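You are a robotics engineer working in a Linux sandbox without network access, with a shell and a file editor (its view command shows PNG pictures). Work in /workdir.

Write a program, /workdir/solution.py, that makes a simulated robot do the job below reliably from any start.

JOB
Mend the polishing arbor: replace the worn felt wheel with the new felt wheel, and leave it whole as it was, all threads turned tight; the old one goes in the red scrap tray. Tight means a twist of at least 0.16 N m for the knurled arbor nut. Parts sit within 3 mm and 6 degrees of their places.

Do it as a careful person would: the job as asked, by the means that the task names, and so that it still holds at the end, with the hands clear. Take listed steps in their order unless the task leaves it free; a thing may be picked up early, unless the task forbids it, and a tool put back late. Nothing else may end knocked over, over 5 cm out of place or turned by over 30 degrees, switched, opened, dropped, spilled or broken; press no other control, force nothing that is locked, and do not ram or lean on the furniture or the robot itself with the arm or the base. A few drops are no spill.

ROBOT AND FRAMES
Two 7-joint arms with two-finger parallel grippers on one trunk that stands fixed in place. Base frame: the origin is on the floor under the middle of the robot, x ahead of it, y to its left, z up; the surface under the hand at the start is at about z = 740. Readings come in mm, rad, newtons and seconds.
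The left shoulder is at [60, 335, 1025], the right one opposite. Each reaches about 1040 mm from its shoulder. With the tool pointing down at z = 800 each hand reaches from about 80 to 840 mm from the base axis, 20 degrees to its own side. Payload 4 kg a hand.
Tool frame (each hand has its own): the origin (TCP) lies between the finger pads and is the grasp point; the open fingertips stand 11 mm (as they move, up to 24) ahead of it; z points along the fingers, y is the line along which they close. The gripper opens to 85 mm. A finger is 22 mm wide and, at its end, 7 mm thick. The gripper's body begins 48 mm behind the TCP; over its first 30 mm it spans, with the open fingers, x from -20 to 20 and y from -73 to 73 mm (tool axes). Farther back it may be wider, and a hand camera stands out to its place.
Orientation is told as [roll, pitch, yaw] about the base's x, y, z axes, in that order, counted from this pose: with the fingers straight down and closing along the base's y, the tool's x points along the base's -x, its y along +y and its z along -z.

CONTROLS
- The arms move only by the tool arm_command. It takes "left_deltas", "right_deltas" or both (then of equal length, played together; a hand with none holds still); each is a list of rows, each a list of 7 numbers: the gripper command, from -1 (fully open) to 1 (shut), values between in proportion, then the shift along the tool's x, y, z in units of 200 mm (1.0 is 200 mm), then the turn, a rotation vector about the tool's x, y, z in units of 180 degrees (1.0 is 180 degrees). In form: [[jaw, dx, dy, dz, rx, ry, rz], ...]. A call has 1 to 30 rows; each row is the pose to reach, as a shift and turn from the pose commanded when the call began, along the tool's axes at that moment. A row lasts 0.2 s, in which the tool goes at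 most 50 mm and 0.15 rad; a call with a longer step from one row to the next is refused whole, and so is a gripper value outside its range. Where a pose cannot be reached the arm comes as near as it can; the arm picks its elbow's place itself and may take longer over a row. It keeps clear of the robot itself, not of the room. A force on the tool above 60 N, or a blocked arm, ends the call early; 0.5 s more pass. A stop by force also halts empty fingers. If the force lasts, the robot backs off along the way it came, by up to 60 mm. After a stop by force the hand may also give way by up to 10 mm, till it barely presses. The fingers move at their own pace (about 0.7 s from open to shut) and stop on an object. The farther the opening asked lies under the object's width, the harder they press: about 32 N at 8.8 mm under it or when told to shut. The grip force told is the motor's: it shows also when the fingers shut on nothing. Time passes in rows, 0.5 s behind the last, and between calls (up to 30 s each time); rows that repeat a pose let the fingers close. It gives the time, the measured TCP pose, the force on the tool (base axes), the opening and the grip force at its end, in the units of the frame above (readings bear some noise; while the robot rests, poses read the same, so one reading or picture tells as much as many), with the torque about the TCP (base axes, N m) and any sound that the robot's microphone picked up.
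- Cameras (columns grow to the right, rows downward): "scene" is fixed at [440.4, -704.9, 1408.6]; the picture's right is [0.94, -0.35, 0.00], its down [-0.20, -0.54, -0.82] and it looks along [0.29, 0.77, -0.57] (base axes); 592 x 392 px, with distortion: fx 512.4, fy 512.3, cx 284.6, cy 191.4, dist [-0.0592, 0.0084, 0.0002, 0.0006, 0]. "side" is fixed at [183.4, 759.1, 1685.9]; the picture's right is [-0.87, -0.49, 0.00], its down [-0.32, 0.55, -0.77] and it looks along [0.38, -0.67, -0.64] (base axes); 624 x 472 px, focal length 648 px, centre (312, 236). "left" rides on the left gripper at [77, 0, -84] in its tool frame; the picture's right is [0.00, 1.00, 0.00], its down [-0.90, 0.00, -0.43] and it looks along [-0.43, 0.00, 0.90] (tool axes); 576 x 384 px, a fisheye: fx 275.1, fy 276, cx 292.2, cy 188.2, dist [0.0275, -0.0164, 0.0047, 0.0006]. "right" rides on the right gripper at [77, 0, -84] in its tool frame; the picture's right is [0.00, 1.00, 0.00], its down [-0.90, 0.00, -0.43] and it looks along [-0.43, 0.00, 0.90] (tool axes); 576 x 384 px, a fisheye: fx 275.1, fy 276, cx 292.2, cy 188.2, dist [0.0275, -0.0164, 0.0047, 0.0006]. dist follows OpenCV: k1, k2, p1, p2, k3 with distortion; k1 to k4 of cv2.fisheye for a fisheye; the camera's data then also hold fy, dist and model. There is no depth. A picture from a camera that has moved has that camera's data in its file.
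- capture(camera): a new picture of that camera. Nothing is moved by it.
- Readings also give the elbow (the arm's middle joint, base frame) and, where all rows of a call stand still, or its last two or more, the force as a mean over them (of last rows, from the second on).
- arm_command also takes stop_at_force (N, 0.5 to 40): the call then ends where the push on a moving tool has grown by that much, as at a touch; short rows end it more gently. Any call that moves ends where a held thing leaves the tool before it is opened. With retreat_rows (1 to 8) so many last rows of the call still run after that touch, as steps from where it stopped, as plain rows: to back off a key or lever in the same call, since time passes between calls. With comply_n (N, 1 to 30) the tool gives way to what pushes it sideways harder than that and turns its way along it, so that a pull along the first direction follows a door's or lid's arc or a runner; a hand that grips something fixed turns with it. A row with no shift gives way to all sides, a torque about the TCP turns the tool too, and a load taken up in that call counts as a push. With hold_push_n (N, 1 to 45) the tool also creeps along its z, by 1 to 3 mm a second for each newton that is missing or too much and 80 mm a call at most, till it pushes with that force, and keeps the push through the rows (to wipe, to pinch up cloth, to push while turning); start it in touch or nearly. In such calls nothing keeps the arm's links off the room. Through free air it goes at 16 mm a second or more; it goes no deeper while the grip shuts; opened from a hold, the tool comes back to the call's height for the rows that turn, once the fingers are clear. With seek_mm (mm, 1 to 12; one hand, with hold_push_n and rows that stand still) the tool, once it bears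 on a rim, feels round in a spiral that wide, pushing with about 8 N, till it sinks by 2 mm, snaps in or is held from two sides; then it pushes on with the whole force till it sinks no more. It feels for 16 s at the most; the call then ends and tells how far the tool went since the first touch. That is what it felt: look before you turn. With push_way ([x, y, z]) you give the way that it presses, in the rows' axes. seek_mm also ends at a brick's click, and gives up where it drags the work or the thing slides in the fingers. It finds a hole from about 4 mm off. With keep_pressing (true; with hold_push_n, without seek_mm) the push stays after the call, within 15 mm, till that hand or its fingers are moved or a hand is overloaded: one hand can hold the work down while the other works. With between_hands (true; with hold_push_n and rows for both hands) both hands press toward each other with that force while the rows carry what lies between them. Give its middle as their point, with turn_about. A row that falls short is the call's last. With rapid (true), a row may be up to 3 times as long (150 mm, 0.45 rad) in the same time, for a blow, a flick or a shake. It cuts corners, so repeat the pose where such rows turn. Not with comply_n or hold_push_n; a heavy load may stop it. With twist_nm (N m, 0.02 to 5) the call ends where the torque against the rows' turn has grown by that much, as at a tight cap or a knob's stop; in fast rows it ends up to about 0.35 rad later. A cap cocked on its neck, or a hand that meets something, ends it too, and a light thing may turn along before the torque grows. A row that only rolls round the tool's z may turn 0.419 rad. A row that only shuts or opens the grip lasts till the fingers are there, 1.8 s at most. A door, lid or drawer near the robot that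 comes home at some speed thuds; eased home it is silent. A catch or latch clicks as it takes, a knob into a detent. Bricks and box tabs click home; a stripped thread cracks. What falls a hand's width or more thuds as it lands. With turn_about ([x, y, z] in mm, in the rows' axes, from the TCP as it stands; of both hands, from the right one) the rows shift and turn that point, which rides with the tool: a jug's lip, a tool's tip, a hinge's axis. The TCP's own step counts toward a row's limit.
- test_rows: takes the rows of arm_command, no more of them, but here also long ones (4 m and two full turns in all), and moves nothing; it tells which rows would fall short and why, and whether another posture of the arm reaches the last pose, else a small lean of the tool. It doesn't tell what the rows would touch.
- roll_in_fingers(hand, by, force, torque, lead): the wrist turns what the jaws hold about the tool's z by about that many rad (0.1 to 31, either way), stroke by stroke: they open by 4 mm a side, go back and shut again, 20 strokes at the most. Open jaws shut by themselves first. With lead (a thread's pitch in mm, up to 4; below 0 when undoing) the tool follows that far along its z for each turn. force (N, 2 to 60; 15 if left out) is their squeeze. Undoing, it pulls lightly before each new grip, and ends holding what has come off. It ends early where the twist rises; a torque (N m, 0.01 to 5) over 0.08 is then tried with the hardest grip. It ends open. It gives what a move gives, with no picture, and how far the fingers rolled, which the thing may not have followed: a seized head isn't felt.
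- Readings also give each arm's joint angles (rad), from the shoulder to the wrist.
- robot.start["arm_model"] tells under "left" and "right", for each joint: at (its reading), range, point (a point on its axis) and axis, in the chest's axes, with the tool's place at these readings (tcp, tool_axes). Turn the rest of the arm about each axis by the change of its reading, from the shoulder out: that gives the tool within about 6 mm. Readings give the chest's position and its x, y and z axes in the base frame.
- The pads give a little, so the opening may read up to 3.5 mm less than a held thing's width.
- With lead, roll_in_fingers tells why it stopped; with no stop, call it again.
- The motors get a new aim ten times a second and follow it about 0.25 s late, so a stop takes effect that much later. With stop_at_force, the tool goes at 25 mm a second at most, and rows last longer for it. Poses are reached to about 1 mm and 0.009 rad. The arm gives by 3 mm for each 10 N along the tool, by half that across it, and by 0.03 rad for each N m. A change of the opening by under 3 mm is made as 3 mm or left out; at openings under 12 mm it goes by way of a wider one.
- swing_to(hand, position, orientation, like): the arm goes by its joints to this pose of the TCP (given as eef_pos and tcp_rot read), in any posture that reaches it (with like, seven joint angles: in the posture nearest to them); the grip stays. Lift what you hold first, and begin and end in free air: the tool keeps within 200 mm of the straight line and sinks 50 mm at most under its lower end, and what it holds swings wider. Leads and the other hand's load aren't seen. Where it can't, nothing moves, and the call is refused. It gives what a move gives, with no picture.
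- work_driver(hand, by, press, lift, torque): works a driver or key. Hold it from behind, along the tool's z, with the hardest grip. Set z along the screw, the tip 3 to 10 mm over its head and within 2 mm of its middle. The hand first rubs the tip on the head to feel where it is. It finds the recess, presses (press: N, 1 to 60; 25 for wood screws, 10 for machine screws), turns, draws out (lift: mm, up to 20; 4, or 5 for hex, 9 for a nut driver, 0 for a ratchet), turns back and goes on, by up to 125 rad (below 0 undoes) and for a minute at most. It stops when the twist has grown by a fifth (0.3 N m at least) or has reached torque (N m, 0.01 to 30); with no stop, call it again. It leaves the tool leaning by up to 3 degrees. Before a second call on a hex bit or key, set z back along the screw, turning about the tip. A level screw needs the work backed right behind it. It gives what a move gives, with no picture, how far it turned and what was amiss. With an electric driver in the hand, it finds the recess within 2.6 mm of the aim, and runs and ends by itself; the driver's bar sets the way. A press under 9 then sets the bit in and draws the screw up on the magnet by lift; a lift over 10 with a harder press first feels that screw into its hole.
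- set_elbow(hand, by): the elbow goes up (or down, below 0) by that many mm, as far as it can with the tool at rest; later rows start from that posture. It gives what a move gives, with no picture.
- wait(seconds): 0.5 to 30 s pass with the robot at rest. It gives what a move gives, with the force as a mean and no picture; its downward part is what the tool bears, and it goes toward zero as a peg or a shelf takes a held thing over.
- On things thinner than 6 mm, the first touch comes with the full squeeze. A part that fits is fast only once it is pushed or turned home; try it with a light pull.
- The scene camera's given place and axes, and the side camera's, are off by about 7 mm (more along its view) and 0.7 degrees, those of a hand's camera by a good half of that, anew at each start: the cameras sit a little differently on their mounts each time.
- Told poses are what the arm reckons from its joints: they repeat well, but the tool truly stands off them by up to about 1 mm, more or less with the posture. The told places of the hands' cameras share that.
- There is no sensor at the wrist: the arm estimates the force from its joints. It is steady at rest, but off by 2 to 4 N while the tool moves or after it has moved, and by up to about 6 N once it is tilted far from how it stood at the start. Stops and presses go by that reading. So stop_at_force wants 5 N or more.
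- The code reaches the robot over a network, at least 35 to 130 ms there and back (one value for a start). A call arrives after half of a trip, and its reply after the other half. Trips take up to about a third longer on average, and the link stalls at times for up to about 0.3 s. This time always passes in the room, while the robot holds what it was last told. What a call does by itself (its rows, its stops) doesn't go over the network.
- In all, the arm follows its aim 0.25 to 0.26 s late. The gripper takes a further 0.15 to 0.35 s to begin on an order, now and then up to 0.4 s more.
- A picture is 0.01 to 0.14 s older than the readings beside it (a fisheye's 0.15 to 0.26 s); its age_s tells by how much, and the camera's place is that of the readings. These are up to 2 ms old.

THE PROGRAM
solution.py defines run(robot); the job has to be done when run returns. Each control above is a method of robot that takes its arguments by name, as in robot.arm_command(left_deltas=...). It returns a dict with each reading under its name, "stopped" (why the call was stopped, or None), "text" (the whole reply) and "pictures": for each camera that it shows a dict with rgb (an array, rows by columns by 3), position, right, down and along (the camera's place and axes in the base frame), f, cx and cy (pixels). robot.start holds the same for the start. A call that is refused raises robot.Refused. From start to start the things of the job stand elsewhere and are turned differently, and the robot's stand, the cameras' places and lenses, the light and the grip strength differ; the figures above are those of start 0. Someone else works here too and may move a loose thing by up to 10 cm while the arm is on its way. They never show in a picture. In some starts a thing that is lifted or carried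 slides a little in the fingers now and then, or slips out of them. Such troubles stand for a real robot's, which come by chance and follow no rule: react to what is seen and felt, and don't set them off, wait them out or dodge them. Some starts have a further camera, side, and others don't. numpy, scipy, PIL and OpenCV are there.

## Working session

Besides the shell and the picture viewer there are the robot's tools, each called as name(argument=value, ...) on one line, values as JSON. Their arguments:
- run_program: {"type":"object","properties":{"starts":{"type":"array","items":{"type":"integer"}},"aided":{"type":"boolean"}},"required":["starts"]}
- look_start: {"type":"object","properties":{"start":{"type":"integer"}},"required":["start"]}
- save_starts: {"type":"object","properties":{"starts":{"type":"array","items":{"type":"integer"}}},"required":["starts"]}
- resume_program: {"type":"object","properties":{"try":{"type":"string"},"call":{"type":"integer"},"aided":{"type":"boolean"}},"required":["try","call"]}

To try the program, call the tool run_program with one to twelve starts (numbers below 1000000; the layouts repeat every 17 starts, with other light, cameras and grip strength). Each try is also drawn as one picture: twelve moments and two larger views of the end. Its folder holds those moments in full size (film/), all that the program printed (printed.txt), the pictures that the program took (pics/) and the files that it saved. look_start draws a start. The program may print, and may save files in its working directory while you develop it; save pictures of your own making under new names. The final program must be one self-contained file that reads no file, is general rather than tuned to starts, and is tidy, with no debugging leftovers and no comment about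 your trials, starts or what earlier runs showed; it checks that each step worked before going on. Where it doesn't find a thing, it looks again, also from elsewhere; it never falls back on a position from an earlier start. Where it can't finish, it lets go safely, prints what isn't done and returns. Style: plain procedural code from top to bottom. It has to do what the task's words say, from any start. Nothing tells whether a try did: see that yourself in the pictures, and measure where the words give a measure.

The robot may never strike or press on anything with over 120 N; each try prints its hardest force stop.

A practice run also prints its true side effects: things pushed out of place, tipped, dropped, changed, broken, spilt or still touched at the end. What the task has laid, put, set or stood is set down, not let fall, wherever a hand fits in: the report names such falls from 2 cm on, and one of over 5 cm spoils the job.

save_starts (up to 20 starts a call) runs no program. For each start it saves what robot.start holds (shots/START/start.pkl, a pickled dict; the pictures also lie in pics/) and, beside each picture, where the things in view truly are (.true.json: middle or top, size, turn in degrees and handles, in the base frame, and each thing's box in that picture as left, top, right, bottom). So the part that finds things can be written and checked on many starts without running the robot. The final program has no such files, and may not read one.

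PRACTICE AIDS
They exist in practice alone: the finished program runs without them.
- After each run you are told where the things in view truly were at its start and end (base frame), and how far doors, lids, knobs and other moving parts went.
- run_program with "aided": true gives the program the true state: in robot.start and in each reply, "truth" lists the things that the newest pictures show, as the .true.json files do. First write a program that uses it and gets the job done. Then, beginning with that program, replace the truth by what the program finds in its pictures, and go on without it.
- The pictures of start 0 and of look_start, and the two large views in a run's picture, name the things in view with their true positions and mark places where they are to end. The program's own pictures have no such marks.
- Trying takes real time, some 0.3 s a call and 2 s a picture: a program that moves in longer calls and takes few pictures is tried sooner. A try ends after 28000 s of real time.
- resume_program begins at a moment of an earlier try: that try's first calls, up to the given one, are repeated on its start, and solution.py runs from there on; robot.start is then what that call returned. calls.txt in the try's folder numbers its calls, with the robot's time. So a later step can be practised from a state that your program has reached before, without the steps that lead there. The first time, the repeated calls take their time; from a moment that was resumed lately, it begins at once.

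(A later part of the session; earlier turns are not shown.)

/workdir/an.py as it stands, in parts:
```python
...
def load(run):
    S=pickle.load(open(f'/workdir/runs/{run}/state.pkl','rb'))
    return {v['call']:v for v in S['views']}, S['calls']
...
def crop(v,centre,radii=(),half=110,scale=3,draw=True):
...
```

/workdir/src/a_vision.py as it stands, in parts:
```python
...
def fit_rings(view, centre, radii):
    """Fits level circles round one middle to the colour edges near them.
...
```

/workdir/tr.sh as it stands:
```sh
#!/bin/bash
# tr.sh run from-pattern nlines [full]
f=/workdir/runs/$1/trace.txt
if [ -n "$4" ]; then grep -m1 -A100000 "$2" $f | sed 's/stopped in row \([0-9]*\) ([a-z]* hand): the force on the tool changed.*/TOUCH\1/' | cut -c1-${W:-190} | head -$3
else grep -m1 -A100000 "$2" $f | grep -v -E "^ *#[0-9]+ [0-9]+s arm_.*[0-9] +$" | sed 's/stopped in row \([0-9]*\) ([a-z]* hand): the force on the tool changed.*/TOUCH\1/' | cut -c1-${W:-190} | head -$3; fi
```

```bash
cd /workdir && cat src/d_job.py
```

```text
# ---------------------------------------------------------------- finding things

def seat_of(job, name):
    return np.array([*job["arbor"], PARTS[name]["seat"]])


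def rest_of(job, name):
    """Where the part's underside comes to rest when it is slipped on the spindle."""
    return seat_of(job, name) + UP * THREAD_LENGTH * (name == "nut")


def survey(job):
    """Pictures of the whole bench, from the fixed cameras and from both hands."""
    views = [make_view(picture, picture["position"], np.zeros(6))
             for camera, picture in job["robot"].start["pictures"].items() if camera not in SIDE]
    for hand, side in SIDE.items():
        for ahead, outward in ((400, 260), (600, 200)):
            travel(job, hand, [ahead, side * outward, OVERVIEW], UPRIGHT)
            views.append(look(job, hand))
    return views


def yellow_spots(views):
    """Places where the pictures agree on something yellow at the height of the cotton wheel, likeliest first."""
    grid = level_grid(MAP_X, MAP_Y, PARTS["cotton wheel"]["seat"] + 10)
    votes = np.zeros(grid.shape[:2], np.float32)
    for view in views:
        rgb, inside = colours(view, grid)
        votes += np.minimum(cv2.GaussianBlur((is_yellow(rgb) & inside).astype(np.float32), (0, 0), 9), 0.35)
    votes = cv2.GaussianBlur(votes, (0, 0), 4)
    peaks = (votes == cv2.dilate(votes, disc(50))) & (votes > 0.2)
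    return grid[peaks][np.argsort(-votes[peaks])][:4]


def find_arbor(job, views):
    """Finds the arbor by its nut, and calibrates the right camera on that."""
    top = PARTS["nut"]["seat"] + PARTS["nut"]["thick"]
    for guess in yellow_spots(views):
        for left in (0, -60, 60):
            travel(job, "right", [guess[0], guess[1] + left, OVERVIEW], UPRIGHT)
            nut = spot_part(look(job, "right"), "nut", guess, 50, top)
            if nut is not None:
                job["arbor"] = nut[:2]
                nut = calibrate(job, "right", "nut", nut, top + 24)
            if nut is not None:
                job["arbor"] = nut[:2]
                return
    raise Stuck("the arbor is nowhere to be seen")


def search(job, hand, name, centre, find):
    """Looks from above the centre, and then from all round it, till find(view) gives something."""
    for ahead, left, z in VIEWPOINTS:
        place = np.array([max(centre[0] + ahead, 300), np.clip(centre[1] + left, -450, 450), z])
        if SIDE[hand] * place[1] < -150:
            hand = "left" if place[1] > 0 else "right"
        travel(job, hand, place, UPRIGHT)
        found = find(look(job, hand))
        if found is not None:
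            return found
    raise Stuck("the %s is nowhere to be seen" % name)


def find_part(job, hand, name):
    """Finds a loose part, and notes the middle of its underside."""
    thick = PARTS[name]["thick"]
    top = search(job, hand, name, job["places"].get(name, job["arbor"]),
                 lambda view: spot_part(view, name, view["tcp"], 260, TABLE + thick, by_colour=True))
    job["places"][name] = top - UP * thick


def find_scrap_tray(job, hand):
    job["tray"], _ = search(job, hand, "scrap tray", job["tray"], find_tray)


def in_tray(job, hand):
    """Looks whether the worn wheel lies in the tray."""
    travel(job, hand, [*job["tray"][:2], TRAVEL + 30], UPRIGHT)
    view = look(job, hand)
    tray = find_tray(view)
    z = TRAY_FLOOR + PARTS["worn wheel"]["thick"]
    return tray is not None and spot_part(view, "worn wheel", tray[0], 50, z) is not None


# ---------------------------------------------------------------- handling the parts

def lower(job, hand, position, angles):
    """Goes down gently till it bears. Gives how far above the position the hand then is."""
    for _ in range(3):
        before = pose(job, hand)[0][2]
        move(job, hand, position - 4 * UP, angles, pace=3, rest=0, stop_at_force=6)
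        height = pose(job, hand)[0][2]
        if height < position[2] + 2 or height > before - 1:
            break
    return height - position[2]


def rise(job, hand, z, pace=35):
    here, angles = pose(job, hand)
    return move(job, hand, within_reach(hand, [*here[:2], max(z, here[2])], angles), angles, pace=pace, rest=0)


def let_go(job, hand, name, margin=16):
    set_fingers(job, hand, PARTS[name]["width"] + margin)
    job["load"] = None
    rise(job, hand, pose(job, hand)[0][2] + 20, pace=10)
    rise(job, hand, TRAVEL)


def feel_height(job, name):
    """Feels, with a fingertip either side of the spindle, how far the part stands above its seat (-4: it isn't there)."""
    job["opening"]["right"] = 18
    angles = pose(job, "right")[1] * UP
    place = seat_of(job, name) + UP * (PARTS[name]["thick"] + tip_ahead(18))
    travel(job, "right", [*job["arbor"], TRAVEL], angles)
    height = lower(job, "right", place, angles)
    rise(job, "right", TRAVEL)
    return height


def note_load(job, hand, name, underside):
    """Notes where the underside of the held part is in the hand."""
    here, angles = pose(job, hand)
    job["load"] = dict(name=name, hand=hand, offset=(underside - here) @ tool_axes(angles), rim=None)


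def place_for_load(job, underside, angles):
    """Where the TCP goes to bring the held part's underside to this place."""
    return underside - tool_axes(angles) @ job["load"]["offset"]


def measure_load(job, hand):
    """Looks at the held part. Gives how far it is from where it was noted, sideways, and its rim's radius."""
    load = job["load"]
    view = look(job, hand)
    here, angles = pose(job, hand)
    top = here + tool_axes(angles) @ load["offset"] + UP * PARTS[load["name"]]["thick"]
    seen = spot_part(view, load["name"], top, 8, top[2])
    if seen is None:
        return None, None
    return seen - top, fit_rings(view, seen, PARTS[load["name"]]["rings"])[1][0]


def carries(job, hand, name):
    """Whether the part is still in the hand. If not, it is to be looked for below."""
    if job["load"] is not None and not holds(job, hand, name):
        job["places"][name] = np.array([*pose(job, hand)[0][:2], TABLE])
        job["load"] = None
        job["opening"][hand] = PARTS[name]["width"] + 16
        rise(job, hand, TRAVEL)
    return job["load"] is not None


def grip(job, hand, name, underside, angles):
    """Goes down round the part with open fingers and shuts them on it."""
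    place = grip_place(name, underside, angles)
    settle(job, hand, place + UP * (PARTS[name]["thick"] + 4), angles)
    if move(job, hand, place, angles, pace=5, stop_at_force=8) and pose(job, hand)[0][2] > place[2] + 2:
        rise(job, hand, TRAVEL)
        return False
    settle(job, hand, place, angles)
    set_fingers(job, hand, PARTS[name]["width"] - 10)
    if not holds(job, hand, name):
        let_go(job, hand, name)
        return False
    note_load(job, hand, name, underside)
    return True


def take_off(job, name):
    """Lifts a part off the spindle."""
    seat = seat_of(job, name)
    job["opening"]["right"] = PARTS[name]["width"] + 16
    travel(job, "right", [*seat[:2], SPINDLE_TOP + 30], UPRIGHT)
    if not grip(job, "right", name, seat, UPRIGHT):
        return False
    move(job, "right", place_for_load(job, np.array([*seat[:2], SPINDLE_TOP + 10]), UPRIGHT), UPRIGHT, pace=8)
    return carries(job, "right", name)


def pick_up(job, name, wanted):
    """Takes a part from the table, with the wanted hand if that can. Gives the hand that holds it."""
    thick = PARTS[name]["thick"]
    find_part(job, wanted, name)
    underside = job["places"][name]
    hand, angles = plan_grip(job, name, underside, wanted)
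    if hand not in job["calibrated"]:
        travel(job, hand, [*underside[:2], TRAVEL], UPRIGHT)
        calibrate(job, hand, name, underside + UP * thick, TRAVEL)
        return None
    job["opening"][hand] = PARTS[name]["width"] + 18
    travel(job, hand, grip_place(name, underside, angles) + UP * 45, angles)
    top = spot_part(look(job, hand), name, underside, 10, TABLE + thick)
    if top is None or not grip(job, hand, name, top - UP * thick, angles):
        rise(job, hand, TRAVEL)
        return None
    shift, rim = measure_load(job, hand)
    if shift is not None:
        note_load(job, hand, name, top - UP * thick + shift)
        job["load"]["rim"] = rim
    rise(job, hand, TABLE + 60, pace=10)
    return hand if carries(job, hand, name) else None


def park(job, hand, name, next_hand):
    """Sets the held part down on a bare place that next_hand reaches."""
    spot, angles = None, pose(job, hand)[1]
    for _ in range(4):
        earlier, spot = spot, plan_parking(job, hand, name, next_hand)
        if earlier is not None and np.linalg.norm(spot - earlier) < 12:
            break
        travel(job, hand, [*spot[:2], TRAVEL], angles)
        if not carries(job, hand, name):
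            return False
        look(job, hand)
    place = place_for_load(job, spot, angles)
    travel(job, hand, place + UP * 22, angles)
    if carries(job, hand, name):
        lower(job, hand, place, angles)
        job["places"][name] = spot
        job["free"] &= ~cells_near(spot, PARTS[name]["width"] / 2)
        let_go(job, hand, name)
        return True
    return False


def over_spindle(job, name):
    """Brings the held part's bore over the spindle. False if it has moved in the fingers."""
    angles = pose(job, "right")[1]
    place = place_for_load(job, np.array([*job["arbor"], SPINDLE_TOP + 8]), angles)
    travel(job, "right", place, angles)
    if not carries(job, "right", name):
        return False
    settle(job, "right", place, angles)
    shift, rim = measure_load(job, "right")
    return (carries(job, "right", name) and shift is not None and job["load"]["rim"] is not None
            and np.linalg.norm(shift) < 0.8 and abs(rim / job["load"]["rim"] - 1) < 0.02)


def put_on(job, name):
    """Threads the held part down the spindle and lets go once it sits."""
    if not over_spindle(job, name):
        return
    angles = pose(job, "right")[1]
    place = place_for_load(job, rest_of(job, name), angles)
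    for _ in range(3):
        if lower(job, "right", place, angles) < 3:
            return let_go(job, "right", name)
        if not carries(job, "right", name):
            return
        play(job, "right", [[0] * 6] * 3, hold_push_n=8, seek_mm=3, push_way=list(-UP @ tool_axes(angles)))
        place[:2] = pose(job, "right")[0][:2]
    rise(job, "right", TRAVEL, pace=8)


def put_in_tray(job, hand):
    """Sets the worn wheel down in the middle of the tray, with the fingers along its length."""
    angles = pose(job, hand)[1]
    if abs(angles[1]) > 0.05:
        return
    for z in (TRAVEL + 30, TRAVEL):
        travel(job, hand, [*job["tray"][:2], z], angles)
        tray = find_tray(look(job, hand))
        if not carries(job, hand, "worn wheel") or tray is None:
            return
        job["tray"] = tray[0]
        angles = np.array([0, 0, SIDE[hand] * ((SIDE[hand] * tray[1] + 0.3) % np.pi - 0.3)])
    place = place_for_load(job, job["tray"], angles)
    travel(job, hand, place + UP * 36, angles)
    if not carries(job, hand, "worn wheel"):
        return
    if lower(job, hand, place, angles) < 4:
        job["places"]["worn wheel"] = job["tray"]
        let_go(job, hand, "worn wheel", margin=9)
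    else:
        rise(job, hand, TRAVEL)


# ---------------------------------------------------------------- the nut

def round_nut(job, height):
    """Sets the open fingers square round the nut, which stands this far up its thread."""
    angles = np.array([0, 0, NUT_YAW])
    job["opening"]["right"] = PARTS["nut"]["width"] + 16
    place = grip_place("nut", seat_of(job, "nut") + UP * height, angles)
    if np.linalg.norm(pose(job, "right")[0] - place) > 12:
        travel(job, "right", place + UP * 22, angles)
    settle(job, "right", place, angles)


def roll_nut(job, turns, torque):
    """Turns the nut down its thread, or up it. Gives why that stopped, if it did."""
    return call(job, "roll_in_fingers", hand="right", by=2 * np.pi * turns, lead=PITCH * np.sign(turns),
                force=30, torque=torque)


def undo_nut(job):
    """Unscrews the nut till it follows a light pull, and lifts it off."""
    height = 0.0
    for _ in range(20):
        if not holds(job, "right", "nut"):
            round_nut(job, height)
        set_fingers(job, "right", PARTS["nut"]["width"] - 10)
        here, angles = pose(job, "right")
        move(job, "right", here + UP * 8, angles, pace=1.5, stop_at_force=12)
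        if pose(job, "right")[0][2] > here[2] + 5:
            note_load(job, "right", "nut", pose(job, "right")[0] - UP * (tip_ahead(PARTS["nut"]["width"]) + TIP_GAP))
            rise(job, "right", TRAVEL, pace=8)
            return carries(job, "right", "nut")
        set_fingers(job, "right", PARTS["nut"]["width"] + 16)
        turns = float(np.clip((THREAD_LENGTH - height) / PITCH, 0.25, 1))
        roll_nut(job, -turns, 0.6)
        height = min(height + turns * PITCH, THREAD_LENGTH)
    raise Stuck("the nut does not come off")


def screw_down(job):
    """Runs the nut down its thread till it bears on the flange."""
    height = THREAD_LENGTH
    for _ in range(3):
        for _ in range(8):
            round_nut(job, height)
            if roll_nut(job, 1, TWIST):
                break
            height = max(height - PITCH, 0)
        rise(job, "right", TRAVEL, pace=10)
        height = feel_height(job, "nut")
        if abs(height) < 2.5:
            return
    raise Stuck("the nut does not run down its thread")


def twist_on(job):
    """Turns the wrist a little the tightening way. Gives the twist against that."""
    play(job, "right", [[0, 0, 0, 0, 0, 0.015 / np.pi]])
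    return job["reading"]["right_torque"][2]


def tighten(job):
    """Turns the nut on with the hardest grip till the twist is well above that of the empty wrist."""
    for _ in range(3):
        round_nut(job, 0)
        play(job, "right", [[0, 0, 0, 0, 0, 0.1 / np.pi]])
        idle = np.mean([twist_on(job) for _ in range(6)])
        set_fingers(job, "right", PARTS["nut"]["width"] - 12)
        twists = [0.0]
        while len(twists) < 50 and min(twists[-2:]) < TWIST:
            twists.append(twist_on(job) - idle)
        let_go(job, "right", "nut")
        if min(twists[-2:]) >= TWIST:
            return
        round_nut(job, 0)
        roll_nut(job, 0.5, TWIST)
    raise Stuck("the nut does not come tight")


# ---------------------------------------------------------------- the job

def remove(job, name, next_hand):
    """Takes a part off the arbor and sets it on the table."""
    for _ in range(TRIES):
        lifted = undo_nut(job) if name == "nut" else take_off(job, name)
        if (lifted and park(job, "right", name, next_hand)) or feel_height(job, name) < -2.5:
            job["mounted"].remove(name)
            return
    raise Stuck("the %s does not come off the arbor" % name)


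def scrap(job, wanted):
    """Takes the worn wheel from the table to the tray."""
    for _ in range(TRIES):
        hand = pick_up(job, "worn wheel", wanted)
        if hand is None:
            continue
        if hand == wanted:
            put_in_tray(job, hand)
        if carries(job, hand, "worn wheel"):
            park(job, hand, "worn wheel", wanted)
            find_scrap_tray(job, wanted)
        elif in_tray(job, wanted):
            return
    raise Stuck("the worn wheel does not get into the tray")


def fit(job, name):
    """Takes a part from the table to its place on the arbor."""
    for _ in range(TRIES):
        hand = pick_up(job, name, "right")
        if hand is None:
            continue
        if hand == "right":
            put_on(job, name)
        if carries(job, hand, name):
            park(job, hand, name, "right")
        elif abs(seat_of(job, name)[2] + feel_height(job, name) - rest_of(job, name)[2]) < 2.5:
            job["mounted"].append(name)
            return
    raise Stuck("the %s does not go on the arbor" % name)


def mend(job):
    """The whole job; each step is struck off job["to do"] once it is seen to be done."""
    views = survey(job)
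    find_arbor(job, views)
    find_part(job, "right", "new wheel")
    trays = [tray for tray in map(find_tray, views[::-1]) if tray is not None]
    job["tray"], _ = trays[0] if trays else search(job, "left", "scrap tray", job["arbor"], find_tray)
    tray_hand = min(SIDE, key=lambda hand: stretch(hand, job["tray"], UPRIGHT) > ARM_REACH - 30 or 0.5 * (hand == "left"))
    for name in ("nut", "flange", "cotton wheel", "spacer"):
        remove(job, name, "right")
    remove(job, "worn wheel", tray_hand)
    job["to do"].pop(0)
    scrap(job, tray_hand)
    job["to do"].pop(0)
    for name in ("new wheel", "spacer", "cotton wheel", "flange", "nut"):
        fit(job, name)
        job["to do"].pop(0)
    screw_down(job)
    tighten(job)
    job["to do"].pop(0)


def run(robot):
    job = {"robot": robot, "reading": robot.start, "active": "right", "load": None,
           "opening": {hand: FULL_OPENING for hand in SIDE}, "mount": {hand: np.zeros(6) for hand in SIDE},
           "calibrated": set(), "free": np.zeros((len(MAP_X), len(MAP_Y)), bool),
           "arbor": None, "tray": None, "places": {},
           "mounted": ["worn wheel", "spacer", "cotton wheel", "flange", "nut"],
           "to do": ["take the worn wheel off", "put the worn wheel in the tray", "fit the new wheel", "fit the spacer",
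                     "fit the cotton wheel", "fit the flange", "fit the nut", "tighten the nut"]}
    try:
        mend(job)
        print("The arbor is mended and the worn wheel is in the scrap tray.")
    except (Stuck, robot.Refused) as trouble:
        print("Stopped: %s. Not done: %s." % (trouble, "; ".join(job["to do"])))
    stand_back(job, job["active"])
```

```bash
cd /workdir && python summ.py 012; ls runs/012_start3
```

```text
012_start0 |rem:nut rrrrrrr |rem:flange |rem:cotton |rem:spacer |rem:worn |scr:left p p |fit:new p grip(right,[0.0, -0.25, -0.0]) h0.07 |fit:spacer p h0.07 |fit:cotton p h0.17 |fit:flange p grip=F p grip(right,[0.0, 0.0, -1.65]) h-0.53 |fit:nut p h8.87 rrrrrrr !#361 TORQUE fingers rolled: 0.017! h-0.03 |tig: real 1140 s 
     twist n=27 [0.12, 0.26, 0.37, 0.37] The arbor is mended and the worn wheel is in the scrap tray.
012_start3 |rem:nut rrrrrrr |rem:flange |rem:cotton |rem:spacer |rem:worn |scr:left p p |fit:new p grip(right,[0.0, 0.35, -2.85]) over_spindle=F p h-0.13 |fit:spacer p !#257 6 (right hand): the held thing left the tool; the commanded! <#257 thud> over_spindle=F h-4.03 p !#269 3 (right hand): the force on the tool passed its limit at 6! !#271 2 (right hand): the force on the tool passed its limit at 7! grip=F p !#280 5 (right hand): the force on the tool passed its limit at 6! !#282 3 (right hand): the force on the tool passed its limit at 6! !#284 3 (right hand): the force on the tool passed its limit at 6! grip=F p !#292 5 (right hand): the force on the tool passed its limit at 6! !#294 2 (right hand): the force on the tool passed its limit at 6! !#296 3 (right hand): the force on the tool passed its limit at 7! grip=F p !#305 2 (right hand): the force on the tool passed its limit at 6! !#307 3 (right hand): the force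 on the tool passed its limit at 7! !#309 3 (right hand): the force on the tool passed its limit at 6! grip=F p !#317 3 (right hand): the force on the tool passed its limit at 7! !#319 2 (right hand): the force on the tool passed its limit at 7! grip=F p !#329 2 (right hand): the force on the tool passed its limit at 7! !#331 3 (right hand): the force on the tool passed its limit at 6! grip=F p !#340 5 (right hand): the force on the tool passed its limit at 6! !#342 3 (right hand): the force on the tool passed its limit at 7! !#344 3 (right hand): the force on the tool passed its limit at 6! grip=F real 962 s {
     twist n=0 [] Stopped: the spacer does not go on the arbor. Not done: fit the spacer; fit the cotton wheel; fit the flange; fit the nut; tighten the nut.
012_start7 |rem:nut rrrrrrr |rem:flange |rem:cotton |rem:spacer |rem:worn |scr:left p p |fit:new p h-1.43 |fit:spacer p lower=14.30 !#236 3 (right hand): it sank and bears again, or is held from tw! h-1.53 |fit:cotton p h-1.43 |fit:flange p h-2.33 |fit:nut p h7.57 rrrrrrr !#343 TORQUE fingers rolled: 0.017! h-1.53 |tig: real 1056 s 
     twist n=4 [-0.03, 0.24, 0.39, 0.43] The arbor is mended and the worn wheel is in the scrap tray.
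012_start8 |rem:nut rrrrrrr |rem:flange |rem:cotton |rem:spacer |rem:worn !#141 8 (right hand): the held thing left the tool; the commanded! take_off=F h-0.33 |scr:left p p |fit:new p h-0.33 |fit:spacer p h-0.23 |fit:cotton p h-0.23 |fit:flange p h-1.03 |fit:nut p h8.67 rrrrrrr !#357 TORQUE fingers rolled: 0.017! h-0.53 |tig: real 1148 s 
     twist n=4 [0.03, 0.31, 0.39, 0.35] The arbor is mended and the worn wheel is in the scrap tray.
012_start9 |rem:nut rrrrrrr |rem:flange |rem:cotton |rem:spacer |rem:worn |scr:left p p |fit:new p h-0.03 |fit:spacer p h-0.33 |fit:cotton p h0.17 |fit:flange p !#269 4 (right hand): the held thing left the tool; the commanded! p h-0.63 |fit:nut p h8.67 rrrrrr !#343 TORQUE fingers rolled: 5.707! h-0.23 |tig: real 1057 s 
     twist n=11 [0.31, 0.24, 0.37, 0.38] The arbor is mended and the worn wheel is in the scrap tray.
012_start10 |rem:nut rrrrrrr |rem:flange |rem:cotton |rem:spacer |rem:worn |scr:left p p |fit:new p grip(right,[0.0, 0.0, -0.9]) h0.37 |fit:spacer p h0.17 |fit:cotton p h0.07 |fit:flange p h-0.63 |fit:nut p h9.17 rrrrrrr !#337 TORQUE fingers rolled: 0.017! h0.07 |tig: real 1064 s 
     twist n=4 [0.03, 0.27, 0.38, 0.38] The arbor is mended and the worn wheel is in the scrap tray.
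012_start11 |rem:nut rrrrrrr |rem:flange |rem:cotton |rem:spacer |rem:worn |scr:left p p |fit:new p grip(right,[0.0, 0.0, -0.9]) h-0.13 |fit:spacer p h-0.33 |fit:cotton p h-0.33 |fit:flange p h-0.73 |fit:nut p h8.67 rrrrrrr !#348 TORQUE fingers rolled: 0.017! h-0.23 |tig: real 1155 s 
     twist n=3 [-0.0, 0.4, 0.35] The arbor is mended and the worn wheel is in the scrap tray.
012_start12 |rem:nut rrrrrrr !#79 6 (right hand): the held thing left the tool; the commanded! <#79 thud> park=F h-3.83 |rem:flange |rem:cotton |rem:spacer |rem:worn |scr:left p p ?find:put_in_tray p |fit:new p grip(right,[0.0, 0.0, -0.3]) ?spot:pick_up p grip(right,[0.0, 0.0, -0.9]) h-0.53 |fit:spacer p h-0.63 |fit:cotton p h-0.33 |fit:flange p h-1.23 |fit:nut p !#333 4 (right hand): the held thing left the tool; the commanded! over_spindle=F h-3.63 p ?spot:pick_up p ?spot:pick_up p ?spot:pick_up p ?spot:pick_up p ?spot:pick_up p ?spot:pick_up p ?spot:pick_up real 905 s {
     twist n=0 [] Stopped: the nut does not go on the arbor. Not done: fit the nut; tighten the nut.
012_start13 ?spot:find_arbor ?spot:find_arbor ?spot:find_arbor |rem:nut rrrrrrr |rem:flange |rem:cotton |rem:spacer |rem:worn |scr:left p p |fit:new p h-0.33 |fit:spacer p h-0.33 |fit:cotton p h-0.23 |fit:flange p h-0.93 |fit:nut p !#309 4 (right hand): the held thing left the tool; the commanded! <#309 thud> over_spindle=F h-3.43 p ?spot:pick_up p ?spot:pick_up p ?spot:pick_up p ?spot:pick_up p ?spot:pick_up p ?spot:pick_up p ?spot:pick_up real 872 s {
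     twist n=0 [] Stopped: the nut does not go on the arbor. Not done: fit the nut; tighten the nut.
012_start14 |rem:nut rrrrrrr |rem:flange |rem:cotton |rem:spacer |rem:worn |scr:left p p |fit:new p h0.07 |fit:spacer p h0.07 |fit:cotton p h0.27 |fit:flange p h-0.63 |fit:nut p h9.07 rrrrrrr !#352 TORQUE fingers rolled: 0.017! h0.07 |tig: real 1128 s 
     twist n=26 [0.31, 0.29, 0.37, 0.46] The arbor is mended and the worn wheel is in the scrap tray.
012_start15 |rem:nut rrrrrrr |rem:flange !#94 5 (right hand): the held thing left the tool; the commanded! <#94 thud> park=F h-3.43 |rem:cotton |rem:spacer |rem:worn |scr:left p p |fit:new p h-0.33 |fit:spacer p load=([-0.3, -0.01, 0.0],14.54) h-0.23 |fit:cotton p h-0.23 |fit:flange p h-1.03 |fit:nut p h8.47 rrrrrr !#343 TORQUE fingers rolled: 5.62 s! h-0.33 |tig: real 1043 s 
     twist n=18 [0.22, 0.31, 0.44, 0.57] The arbor is mended and the worn wheel is in the scrap tray.
012_start16 |rem:nut rrrrrrr |rem:flange |rem:cotton |rem:spacer |rem:worn |scr:left p p |fit:new p h0.47 |fit:spacer p h0.67 |fit:cotton p h0.67 |fit:flange p h-0.03 |fit:nut p h9.67 rrrrrrr !#349 TORQUE fingers rolled: 0.017! h0.77 |tig: real 1019 s 
     twist n=3 [0.03, 0.36, 0.44] The arbor is mended and the worn wheel is in the scrap tray.
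calls.txt
film
film.png
pics
printed.txt
solution.py
state.pkl
trace.txt
```

```bash
cd /workdir && W=230 ./tr.sh 012_start3 "^fit(spacer" 62 1; echo ------; W=230 ./tr.sh 012_start12 "^fit(nut" 50 1; echo -----;  W=230 ./tr.sh 012_start13 "^fit(nut" 50 1 | tail -32
```

```text
fit(spacer)
  pick_up(spacer, right)
    find_part(right, spacer)
      #247 632s arm_ r [598.1, 55.2, 924.1] [-0.002, -0.004, -0.002] F[0.2, -0.9, 0.8] Tz-0.02 o17.8 g0.0   
      #248 capture right new felt wheel [700.0, -100.0, 830.0] t0
      spot_part(spacer, [598.1, 55.2, 924.1], 260, 750.00) -> [598.54, 53.69, 750.0]
    plan_grip(spacer, [598.54, 53.69, 740.0], right) -> (right,[0.0, 0.0, -0.0])
    #249 634s arm_ r [598.7, 52.8, 810.0] [-0.002, -0.004, -0.002] F[0.1, -0.1, 1.7] Tz-0.11 o47.9 g0.1   
    #250 capture right 
    spot_part(spacer, [598.54, 53.69, 740.0], 10, 750.00) -> [598.97, 53.27, 750.0]
    grip(right, spacer, [598.97, 53.27, 740.0], [0.0, 0.0, -0.0])
      #251 636s arm_ r [598.7, 53.4, 779.4] [0.005, 0.002, 0.0] F[0.7, -0.1, 1.0] Tz0.24 o47.9 g0.1   
      #252 638s arm_ r [599.0, 53.6, 765.2] [-0.007, 0.005, -0.002] F[-0.2, -0.2, 1.2] Tz0.11 o47.9 g0.1 {'stop_at_force': '8'}  
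      #253 639s arm_ r [599.0, 53.6, 765.4] [-0.007, 0.005, -0.002] F[-0.1, -0.2, 1.5] Tz0.12 o30.1 g29.0   
    -> True
    measure_load(right)
      #254 capture right arbor spacer [599.0, 54.0, 745.0] t0
      spot_part(spacer, [598.97, 53.27, 750.0], 8, 750.00) -> [599.23, 53.36, 750.0]
    -> ([0.25, 0.1, 0.0],14.50)
    #255 641s arm_ r [598.9, 53.2, 800.7] [-0.007, 0.005, -0.002] F[0.4, 1.4, -2.1] Tz-0.02 o30.1 g28.6   
  -> right
  put_on(spacer)
    over_spindle(spacer)
      #256 643s arm_ r [598.6, 52.8, 924.6] [-0.004, 0.003, 0.0] F[0.3, -0.5, 0.0] Tz-0.16 o30.1 g28.8   
      #257 644s arm_ r [688.6, -82.3, 925.2] [0.0, 0.005, 0.0] F[-0.2, 0.3, -0.5] Tz-0.02 o19.9 g0.0  STOP stopped in row 6 (right hand): the held thing left the tool; the commanded pose is now the measured one heard: thud
      #258 646s wait r [688.7, -82.4, 925.1] [-0.002, 0.003, 0.0] F[-0.3, 1.2, 0.4] Tz-0.03 o19.9 g0.1 {'seconds': '0.50'}  
      #259 647s arm_ r [688.7, -82.4, 925.1] [-0.002, 0.003, 0.0] F[-0.3, 1.3, 0.4] Tz-0.03 o45.8 g0.1   
    -> False
  feel_height(spacer)
    #260 648s arm_ r [700.5, -100.7, 924.6] [-0.002, 0.003, 0.0] F[-0.8, 1.8, 1.2] Tz-0.01 o17.8 g0.1   
    lower(right, [700.37, -100.54, 871.13], [-0.0, 0.0, 0.0])
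      #261 653s arm_ r [700.2, -100.6, 867.1] [0.002, -0.004, 0.0] F[0.0, 0.4, 1.8] Tz0.11 o17.8 g0.0 {'stop_at_force': '6'}  
    -> -4.03
    #262 654s arm_ r [700.2, -100.1, 925.7] [0.004, -0.006, 0.0] F[-0.4, 0.0, 0.3] Tz-0.05 o17.8 g0.0   
  -> -4.03
  pick_up(spacer, right)
    find_part(right, spacer)
      #263 656s arm_ r [689.1, -83.1, 924.5] [-0.002, 0.003, 0.0] F[-0.4, -0.8, 0.5] Tz0.04 o17.8 g0.0   
      #264 capture right arbor spacer [666.0, -48.0, 755.0] t0
      spot_part(spacer, [689.1, -83.1, 924.5], 260, 750.00) -> [667.34, -46.8, 750.0]
    plan_grip(spacer, [667.34, -46.8, 740.0], right) -> (right,[0.0, 0.0, -0.0])
    #265 658s arm_ r [667.1, -46.2, 925.3] [-0.002, 0.003, 0.0] F[-1.1, 0.2, 0.4] Tz0.06 o47.9 g0.1   
    #266 660s arm_ r [666.5, -45.1, 812.7] [-0.002, -0.003, -0.003] F[-2.8, 1.6, 7.3] Tz-0.03 o48.3 g0.5   
    #267 capture right new felt wheel [700.0, -100.0, 831.0] t2
    spot_part(spacer, [667.34, -46.8, 740.0], 10, 750.00) -> [671.13, -48.58, 750.0]
    grip(right, spacer, [671.13, -48.58, 740.0], [0.0, 0.0, -0.0])
      #268 662s arm_ r [668.9, -44.1, 809.3] [-0.046, -0.045, -0.026] F[-22.2, -0.1, 43.6] Tz-1.24 o51.1 g9.7   
      #269 663s arm_ r [665.8, -38.6, 807.1] [-0.066, -0.045, -0.033] F[-10.0, 3.4, 3.7] Tz-0.44 o52.5 g1.0  STOP stopped in row 3 (right hand): the force on the tool passed its limit at 69 N (the readings are from after the stop)
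      #270 665s arm_ r [665.3, -37.2, 808.3] [-0.033, -0.044, -0.03] F[-32.0, 9.2, 41.3] Tz-1.6 o49.7 g4.8   stops so far: 1, the hardest at 69 N
      #271 666s arm_ r [666.3, -37.7, 805.8] [-0.047, -0.052, -0.04] F[-1.6, 1.6, -0.1] Tz-0.08 o47.9 g0.1  STOP stopped in row 2 (right hand): the force on the tool passed its limit at 75 N (the readings are from after the stop);
      #272 668s arm_ r [662.8, -36.2, 793.5] [-0.009, -0.021, -0.005] F[-23.4, 6.8, 20.6] Tz-1.22 o49.3 g3.1   stops so far: 2, the hardest at 75 N
      #273 669s arm_ r [663.9, -36.6, 791.8] [-0.016, -0.031, -0.01] F[-1.2, 1.2, 1.5] Tz-0.14 o48.3 g0.4 {'stop_at_force': '8'} STOP TOUCH3
      #274 670s arm_ r [664.2, -37.5, 924.5] [-0.011, -0.025, -0.007] F[-0.4, 0.8, -0.7] Tz-0.03 o48.3 g0.0   stops so far: 2, the hardest at 75 N
    -> False
    #275 671s arm_ r [664.4, -37.5, 924.7] [-0.011, -0.026, -0.007] F[-0.4, 0.4, 0.3] Tz-0.05 o48.3 g0.1   stops so far: 2, the hardest at 75 N
  pick_up(spacer, right)
    find_part(right, spacer)
      #276 672s arm_ r [667.4, -47.0, 925.6] [0.003, 0.002, 0.003] F[0.3, 0.5, 0.7] Tz-0.12 o48.3 g0.1   stops so far: 2, the hardest at 75 N
      #277 capture right new felt wheel [700.0, -100.0, 830.0] t0
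      spot_part(spacer, [667.4, -47.0, 925.6], 260, 750.00) -> [668.93, -48.37, 750.0]
    plan_grip(spacer, [668.93, -48.37, 740.0], right) -> (right,[0.0, 0.0, -0.0])
    #278 675s arm_ r [669.5, -46.8, 817.4] [-0.011, -0.016, -0.009] F[-3.6, -0.5, 12.8] Tz-0.12 o49.3 g2.5   stops so far: 2, the hardest at 75 N
------
fit(nut)
  pick_up(nut, right)
    find_part(right, nut)
      #319 729s arm_ r [518.7, -107.1, 924.8] [-0.003, 0.001, -0.002] F[0.9, 0.0, -1.0] Tz0.05 o18.0 g0.0   
      #320 capture right arbor flange [650.0, -100.0, 865.0] t0
      spot_part(nut, [518.7, -107.1, 924.8], 260, 757.00) -> [518.69, -105.67, 757.0]
    plan_grip(nut, [518.69, -105.67, 740.0], right) -> (right,[0.0, 0.0, -0.0])
    #321 732s arm_ r [518.5, -105.0, 810.3] [-0.003, 0.001, -0.002] F[0.0, 1.4, -0.3] Tz0.01 o52.0 g0.1   
    #322 capture right 
    spot_part(nut, [518.69, -105.67, 740.0], 10, 757.00) -> [518.98, -105.58, 757.0]
    grip(right, nut, [518.98, -105.58, 740.0], [0.0, 0.0, -0.0])
      #323 734s arm_ r [518.5, -105.7, 786.1] [0.004, -0.005, 0.007] F[-0.4, 0.8, -0.6] Tz0.01 o52.0 g0.0   
      #324 736s arm_ r [519.8, -105.3, 765.2] [-0.004, 0.002, -0.002] F[0.0, 0.3, 0.1] Tz0.03 o52.0 g0.0 {'stop_at_force': '8'}  
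      #325 737s arm_ r [519.8, -105.4, 765.2] [-0.004, 0.002, -0.002] F[-0.1, 0.4, 0.1] Tz0.01 o52.0 g0.1   
      #326 738s arm_ r [518.4, -106.1, 765.2] [0.004, -0.004, -0.002] F[1.7, 1.8, 0.2] Tz-0.09 o52.0 g0.1   
      #327 739s arm_ r [518.3, -106.1, 765.1] [0.004, -0.004, -0.002] F[1.7, 1.8, 0.2] Tz-0.09 o52.0 g0.1   
      #328 740s arm_ r [519.4, -105.7, 764.4] [0.002, 0.009, 0.007] F[0.1, 1.9, -1.3] Tz-0.05 o52.0 g0.1   
      #329 741s arm_ r [519.2, -105.4, 765.5] [-0.004, 0.002, -0.002] F[0.4, 0.9, -1.6] Tz-0.08 o52.4 g0.1   
      #330 743s arm_ r [519.2, -105.5, 765.5] [-0.004, 0.002, -0.002] F[0.4, 0.9, -1.5] Tz-0.09 o33.1 g25.9   
    -> True
    measure_load(right)
      #331 capture right knurled arbor nut [519.0, -106.0, 749.0] t0
      spot_part(nut, [518.98, -105.58, 757.0], 8, 757.00) -> [518.65, -105.58, 757.0]
    -> ([-0.32, 0.0, 0.0],16.57)
    #332 745s arm_ r [519.0, -105.1, 800.1] [-0.004, 0.002, -0.002] F[0.6, 2.3, -3.3] Tz-0.08 o33.1 g25.6   
  -> right
  put_on(nut)
    over_spindle(nut)
      #333 746s arm_ r [518.4, -105.0, 917.0] [-0.002, -0.003, -0.002] F[-0.3, 1.0, -0.4] Tz0.03 o24.0 g0.0  STOP stopped in row 4 (right hand): the held thing left the tool; the commanded pose is now the measured one 
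      #334 747s wait r [518.5, -104.9, 917.0] [-0.002, -0.003, 0.0] F[-0.3, 1.3, -0.7] Tz-0.01 o24.0 g0.1 {'seconds': '0.50'}  
      #335 749s arm_ r [518.1, -105.0, 925.4] [-0.002, -0.003, 0.0] F[-0.8, 0.9, -2.2] Tz-0.2 o49.9 g0.0   
    -> False
  feel_height(nut)
    #336 750s arm_ r [649.8, -99.8, 924.2] [-0.003, -0.001, 0.0] F[-0.5, 1.4, -0.6] Tz0.02 o18.0 g0.1   
    lower(right, [649.54, -99.6, 912.13], [-0.0, -0.0, 0.0])
      #337 752s arm_ r [649.1, -99.4, 908.5] [0.003, 0.004, 0.0] F[-0.2, 1.5, 0.3] Tz0.02 o18.0 g0.0 {'stop_at_force': '6'}  
    -> -3.63
    #338 753s arm_ r [649.9, -99.7, 925.1] [0.003, 0.004, 0.0] F[0.3, 1.2, -1.0] Tz-0.05 o18.0 g0.0   
  -> -3.63
  pick_up(nut, right)
    find_part(right, nut)
      #339 755s arm_ r [517.5, -104.7, 924.5] [0.002, -0.003, -0.002] F[1.6, 0.4, -0.4] Tz-0.03 o18.0 g0.1   
      #340 capture right knurled arbor nut [521.0, -129.0, 748.0] t180
      spot_part(nut, [517.5, -104.7, 924.5], 260, 757.00) -> [520.65, -128.68, 757.0]
    plan_grip(nut, [520.65, -128.68, 740.0], right) -> (right,[0.0, 0.0, -0.0])
    #341 757s arm_ r [521.1, -128.7, 925.4] [-0.002, 0.002, 0.002] F[-0.3, 1.3, 0.3] Tz-0.06 o52.0 g0.1   
    #342 758s arm_ r [520.9, -128.6, 809.7] [-0.002, 0.002, 0.0] F[0.1, 1.7, -0.1] Tz-0.01 o52.0 g0.2   
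    #343 capture right 
    spot_part(nut, [520.65, -128.68, 740.0], 10, 757.00) -> None
    #344 760s arm_ r [520.2, -128.6, 925.3] [0.0, -0.005, 0.0] F[-0.5, 1.2, -1.4] Tz0.05 o52.0 g0.2   
-----
    -> ([0.18, -0.04, 0.0],16.51)
    #308 700s arm_ r [517.7, 5.7, 800.7] [-0.002, 0.003, -0.002] F[-2.3, -2.8, -4.5] Tz0.1 o33.1 g25.7   
  -> right
  put_on(nut)
    over_spindle(nut)
      #309 701s arm_ r [517.7, 5.7, 924.0] [-0.002, 0.005, -0.002] F[-0.9, -0.4, -1.7] Tz0.09 o23.9 g0.1  STOP stopped in row 4 (right hand): the held thing left the tool; the commanded pose is now the measured one heard: thud
      #310 702s wait r [517.8, 5.7, 924.1] [-0.002, 0.003, -0.002] F[-0.7, -0.4, -1.4] Tz0.26 o23.9 g0.0 {'seconds': '0.50'}  
      #311 704s arm_ r [517.7, 5.7, 925.3] [-0.002, 0.003, -0.002] F[-1.1, -0.5, -1.6] Tz0.23 o49.9 g0.1   
    -> False
  feel_height(nut)
    #312 706s arm_ r [650.1, -0.4, 924.2] [-0.002, 0.003, -0.002] F[-3.0, -2.0, -2.9] Tz0.1 o17.9 g0.1   
    lower(right, [650.03, 0.06, 912.13], [-0.0, 0.0, -0.0])
      #313 707s arm_ r [650.0, 0.2, 908.7] [0.005, 0.0, -0.002] F[-0.5, -1.8, 0.5] Tz0.12 o17.9 g0.1 {'stop_at_force': '6'}  
    -> -3.43
    #314 708s arm_ r [649.5, 0.5, 923.9] [0.005, 0.0, -0.002] F[-0.9, -1.6, -1.3] Tz0.09 o17.9 g0.0   
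  -> -3.43
  pick_up(nut, right)
    find_part(right, nut)
      #315 710s arm_ r [518.1, 5.3, 925.8] [-0.004, -0.002, -0.002] F[-0.7, -1.9, -3.0] Tz-0.04 o17.9 g0.0   
      #316 capture right knurled arbor nut [449.0, 8.0, 748.0] t180
      spot_part(nut, [518.1, 5.3, 925.8], 260, 757.00) -> [448.58, 9.26, 757.0]
    plan_grip(nut, [448.58, 9.26, 740.0], right) -> (right,[0.0, 0.0, -0.0])
    #317 712s arm_ r [448.6, 9.7, 926.2] [0.003, 0.0, 0.0] F[-1.1, -1.4, -0.8] Tz0.29 o52.0 g0.0   
    #318 714s arm_ r [448.5, 8.4, 809.0] [0.0, 0.002, 0.0] F[-1.6, -1.2, -0.6] Tz0.2 o52.0 g0.1   
    #319 capture right 
    spot_part(nut, [448.58, 9.26, 740.0], 10, 757.00) -> None
    #320 716s arm_ r [448.5, 8.8, 926.1] [0.001, 0.002, 0.0] F[0.2, -1.7, -2.9] Tz0.14 o52.0 g0.0   
  pick_up(nut, right)
    find_part(right, nut)
      #321 717s arm_ r [448.8, 9.1, 924.5] [0.0, 0.002, 0.0] F[-0.2, -1.8, -2.5] Tz0.17 o52.0 g0.0   
      #322 capture right 
      spot_part(nut, [448.8, 9.1, 924.5], 260, 757.00) -> [449.07, 9.39, 757.0]
```

```bash
cd /workdir && cat mont.py && cat > t12.py <<'E'
from an import *
V,C=load('012_start12'); V13,_=load('012_start13'); V3,_=load('012_start3')
ims=[crop(V[322],[519,-105.6,757],half=60,scale=4,draw=False),crop(V[343],[521,-129,757],(16.6,5.25),half=60,scale=4),crop(V13[319],[449,8,757],half=60,scale=4,draw=False),
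 crop(V[340],[521,-129,757],half=60,scale=4,draw=False),crop(V3[264],[666,-48,757],half=60,scale=4,draw=False),crop(V3[267],[666,-48,757],half=60,scale=4,draw=False)]
cv2.imwrite('v/a.png',np.vstack([np.hstack(ims[:3]),np.hstack(ims[3:])]))
for t in V[343]['truth']: print(t)
for t in V3[264]['truth']: print(t)
print(fit_rings(V[343],[520.65,-128.68,757],(16.6,5.25)))
print(fit_rings(V13[319],[448.58,9.26,757],(16.6,5.25)))
E
python t12.py
```

```text
import sys, cv2, numpy as np
def montage(files, out, cols=3, scale=1.0, labels=None):
    ims=[cv2.imread(f) if isinstance(f,str) else f for f in files]
    h=max(i.shape[0] for i in ims); w=max(i.shape[1] for i in ims)
    rows=(len(ims)+cols-1)//cols
    M=np.zeros((rows*h,cols*w,3),np.uint8)
    for k,i in enumerate(ims):
        i=i.copy()
        if labels: cv2.putText(i,str(labels[k]),(5,20),0,0.6,(0,255,255),2)
        M[k//cols*h:k//cols*h+i.shape[0],k%cols*w:k%cols*w+i.shape[1]]=i
    if scale!=1: M=cv2.resize(M,None,fx=scale,fy=scale,interpolation=cv2.INTER_AREA if scale<1 else cv2.INTER_CUBIC)
    cv2.imwrite(out,M)
{'name': 'sisal wheel', 'centre': [650.0, -100.0, 806.0], 'size': [56.0, 56.0, 14.0], 'yaw': -90.0, 'tilt': 0, 'foot_top_z': [799.0, 813.0]}
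{'name': 'arbor spacer', 'centre': [650.0, -100.0, 818.0], 'size': [30.0, 30.0, 10.0], 'yaw': -90.0, 'tilt': 0, 'foot_top_z': [813.0, 823.0]}
{'name': 'new felt wheel', 'centre': [650.0, -100.0, 830.0], 'size': [56.0, 56.0, 14.0], 'yaw': 47.0, 'tilt': 0, 'foot_top_z': [823.0, 837.0]}
{'name': 'arbor spacer', 'centre': [650.0, -100.0, 842.0], 'size': [30.0, 30.0, 10.0], 'yaw': -90.0, 'tilt': 0, 'foot_top_z': [837.0, 847.0]}
{'name': 'cotton wheel', 'centre': [650.0, -100.0, 854.0], 'size': [56.0, 56.0, 14.0], 'yaw': -90.0, 'tilt': 0, 'foot_top_z': [847.0, 861.0]}
{'name': 'arbor flange', 'centre': [650.0, -100.0, 865.0], 'size': [40.0, 40.0, 9.0], 'yaw': -91.0, 'tilt': 0, 'foot_top_z': [861.0, 870.0]}
{'name': 'knurled arbor nut', 'centre': [521.0, -129.0, 748.0], 'size': [34.0, 34.0, 17.0], 'yaw': 28.0, 'tilt': 180, 'foot_top_z': [740.0, 757.0]}
{'name': 'worn felt wheel', 'centre': [689.0, 146.0, 751.0], 'size': [56.0, 56.0, 14.0], 'yaw': 95.0, 'tilt': 0, 'foot_top_z': [744.0, 758.0]}
{'name': 'red scrap tray', 'top': [690.0, 150.0, 744.0], 'size': [136.0, 106.0], 'yaw': -90.0}
{'name': 'scrap tray', 'centre': [690.0, 150.0, 755.0], 'size': [150.0, 120.0, 30.0], 'yaw': -90.0, 'tilt': 0, 'foot_top_z': [740.0, 770.0]}
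{'name': 'steel test ball', 'centre': [535.0, 274.0, 752.0], 'size': [16.0, 16.0, 16.0], 'yaw': -62.0, 'tilt': 0, 'foot_top_z': [744.0, 760.0]}
{'name': 'leaflet', 'centre': [889.0, -77.0, 873.0], 'size': [420.0, 193.0, 265.0], 'yaw': -89.0, 'tilt': 0, 'foot_top_z': [740.0, 1005.0]}
{'name': 'odds tin', 'centre': [535.0, 274.0, 749.0], 'size': [52.0, 52.0, 18.0], 'yaw': -62.0, 'tilt': 0, 'foot_top_z': [740.0, 758.0]}
{'name': 'sisal wheel', 'centre': [700.0, -100.0, 806.0], 'size': [56.0, 56.0, 14.0], 'yaw': -90.0, 'tilt': 0, 'foot_top_z': [799.0, 813.0]}
{'name': 'arbor spacer', 'centre': [700.0, -100.0, 818.0], 'size': [30.0, 30.0, 10.0], 'yaw': -90.0, 'tilt': 0, 'foot_top_z': [813.0, 823.0]}
{'name': 'new felt wheel', 'centre': [700.0, -100.0, 830.0], 'size': [56.0, 56.0, 14.0], 'yaw': -69.0, 'tilt': 0, 'foot_top_z': [823.0, 837.0]}
{'name': 'arbor spacer', 'centre': [666.0, -48.0, 755.0], 'size': [30.0, 30.0, 10.0], 'yaw': -29.0, 'tilt': 0, 'foot_top_z': [750.0, 760.0]}
{'name': 'cotton wheel', 'centre': [694.0, -250.0, 747.0], 'size': [56.0, 56.0, 14.0], 'yaw': -90.0, 'tilt': 0, 'foot_top_z': [740.0, 754.0]}
{'name': 'arbor flange', 'centre': [582.0, -170.0, 744.0], 'size': [40.0, 40.0, 9.0], 'yaw': -90.0, 'tilt': 0, 'foot_top_z': [740.0, 749.0]}
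{'name': 'knurled arbor nut', 'centre': [581.0, -41.0, 748.0], 'size': [34.0, 34.0, 17.0], 'yaw': -12.0, 'tilt': 0, 'foot_top_z': [740.0, 757.0]}
{'name': 'worn felt wheel', 'centre': [742.0, 149.0, 751.0], 'size': [56.0, 56.0, 14.0], 'yaw': 0.0, 'tilt': 0, 'foot_top_z': [744.0, 758.0]}
{'name': 'red scrap tray', 'top': [740.0, 150.0, 744.0], 'size': [136.0, 106.0], 'yaw': -90.0}
{'name': 'leaflet', 'centre': [962.0, -15.0, 873.0], 'size': [420.0, 193.0, 265.0], 'yaw': -89.0, 'tilt': 0, 'foot_top_z': [740.0, 1005.0]}
{'name': 'scrap tray', 'centre': [740.0, 150.0, 755.0], 'size': [150.0, 120.0, 30.0], 'yaw': -90.0, 'tilt': 0, 'foot_top_z': [740.0, 770.0]}
{'name': 'steel test ball', 'centre': [599.0, 316.0, 752.0], 'size': [16.0, 16.0, 16.0], 'yaw': -120.0, 'tilt': 0, 'foot_top_z': [744.0, 760.0]}
{'name': 'odds tin', 'centre': [599.0, 316.0, 749.0], 'size': [52.0, 52.0, 18.0], 'yaw': -120.0, 'tilt': 0, 'foot_top_z': [740.0, 758.0]}
(array([ 520.69, -128.95,  757.  ]), array([15.03,  5.01]), array([0.15, 1.  ]))
(array([448.82,   8.67, 757.  ]), array([16.93,  5.07]), array([0.18, 1.  ]))
```

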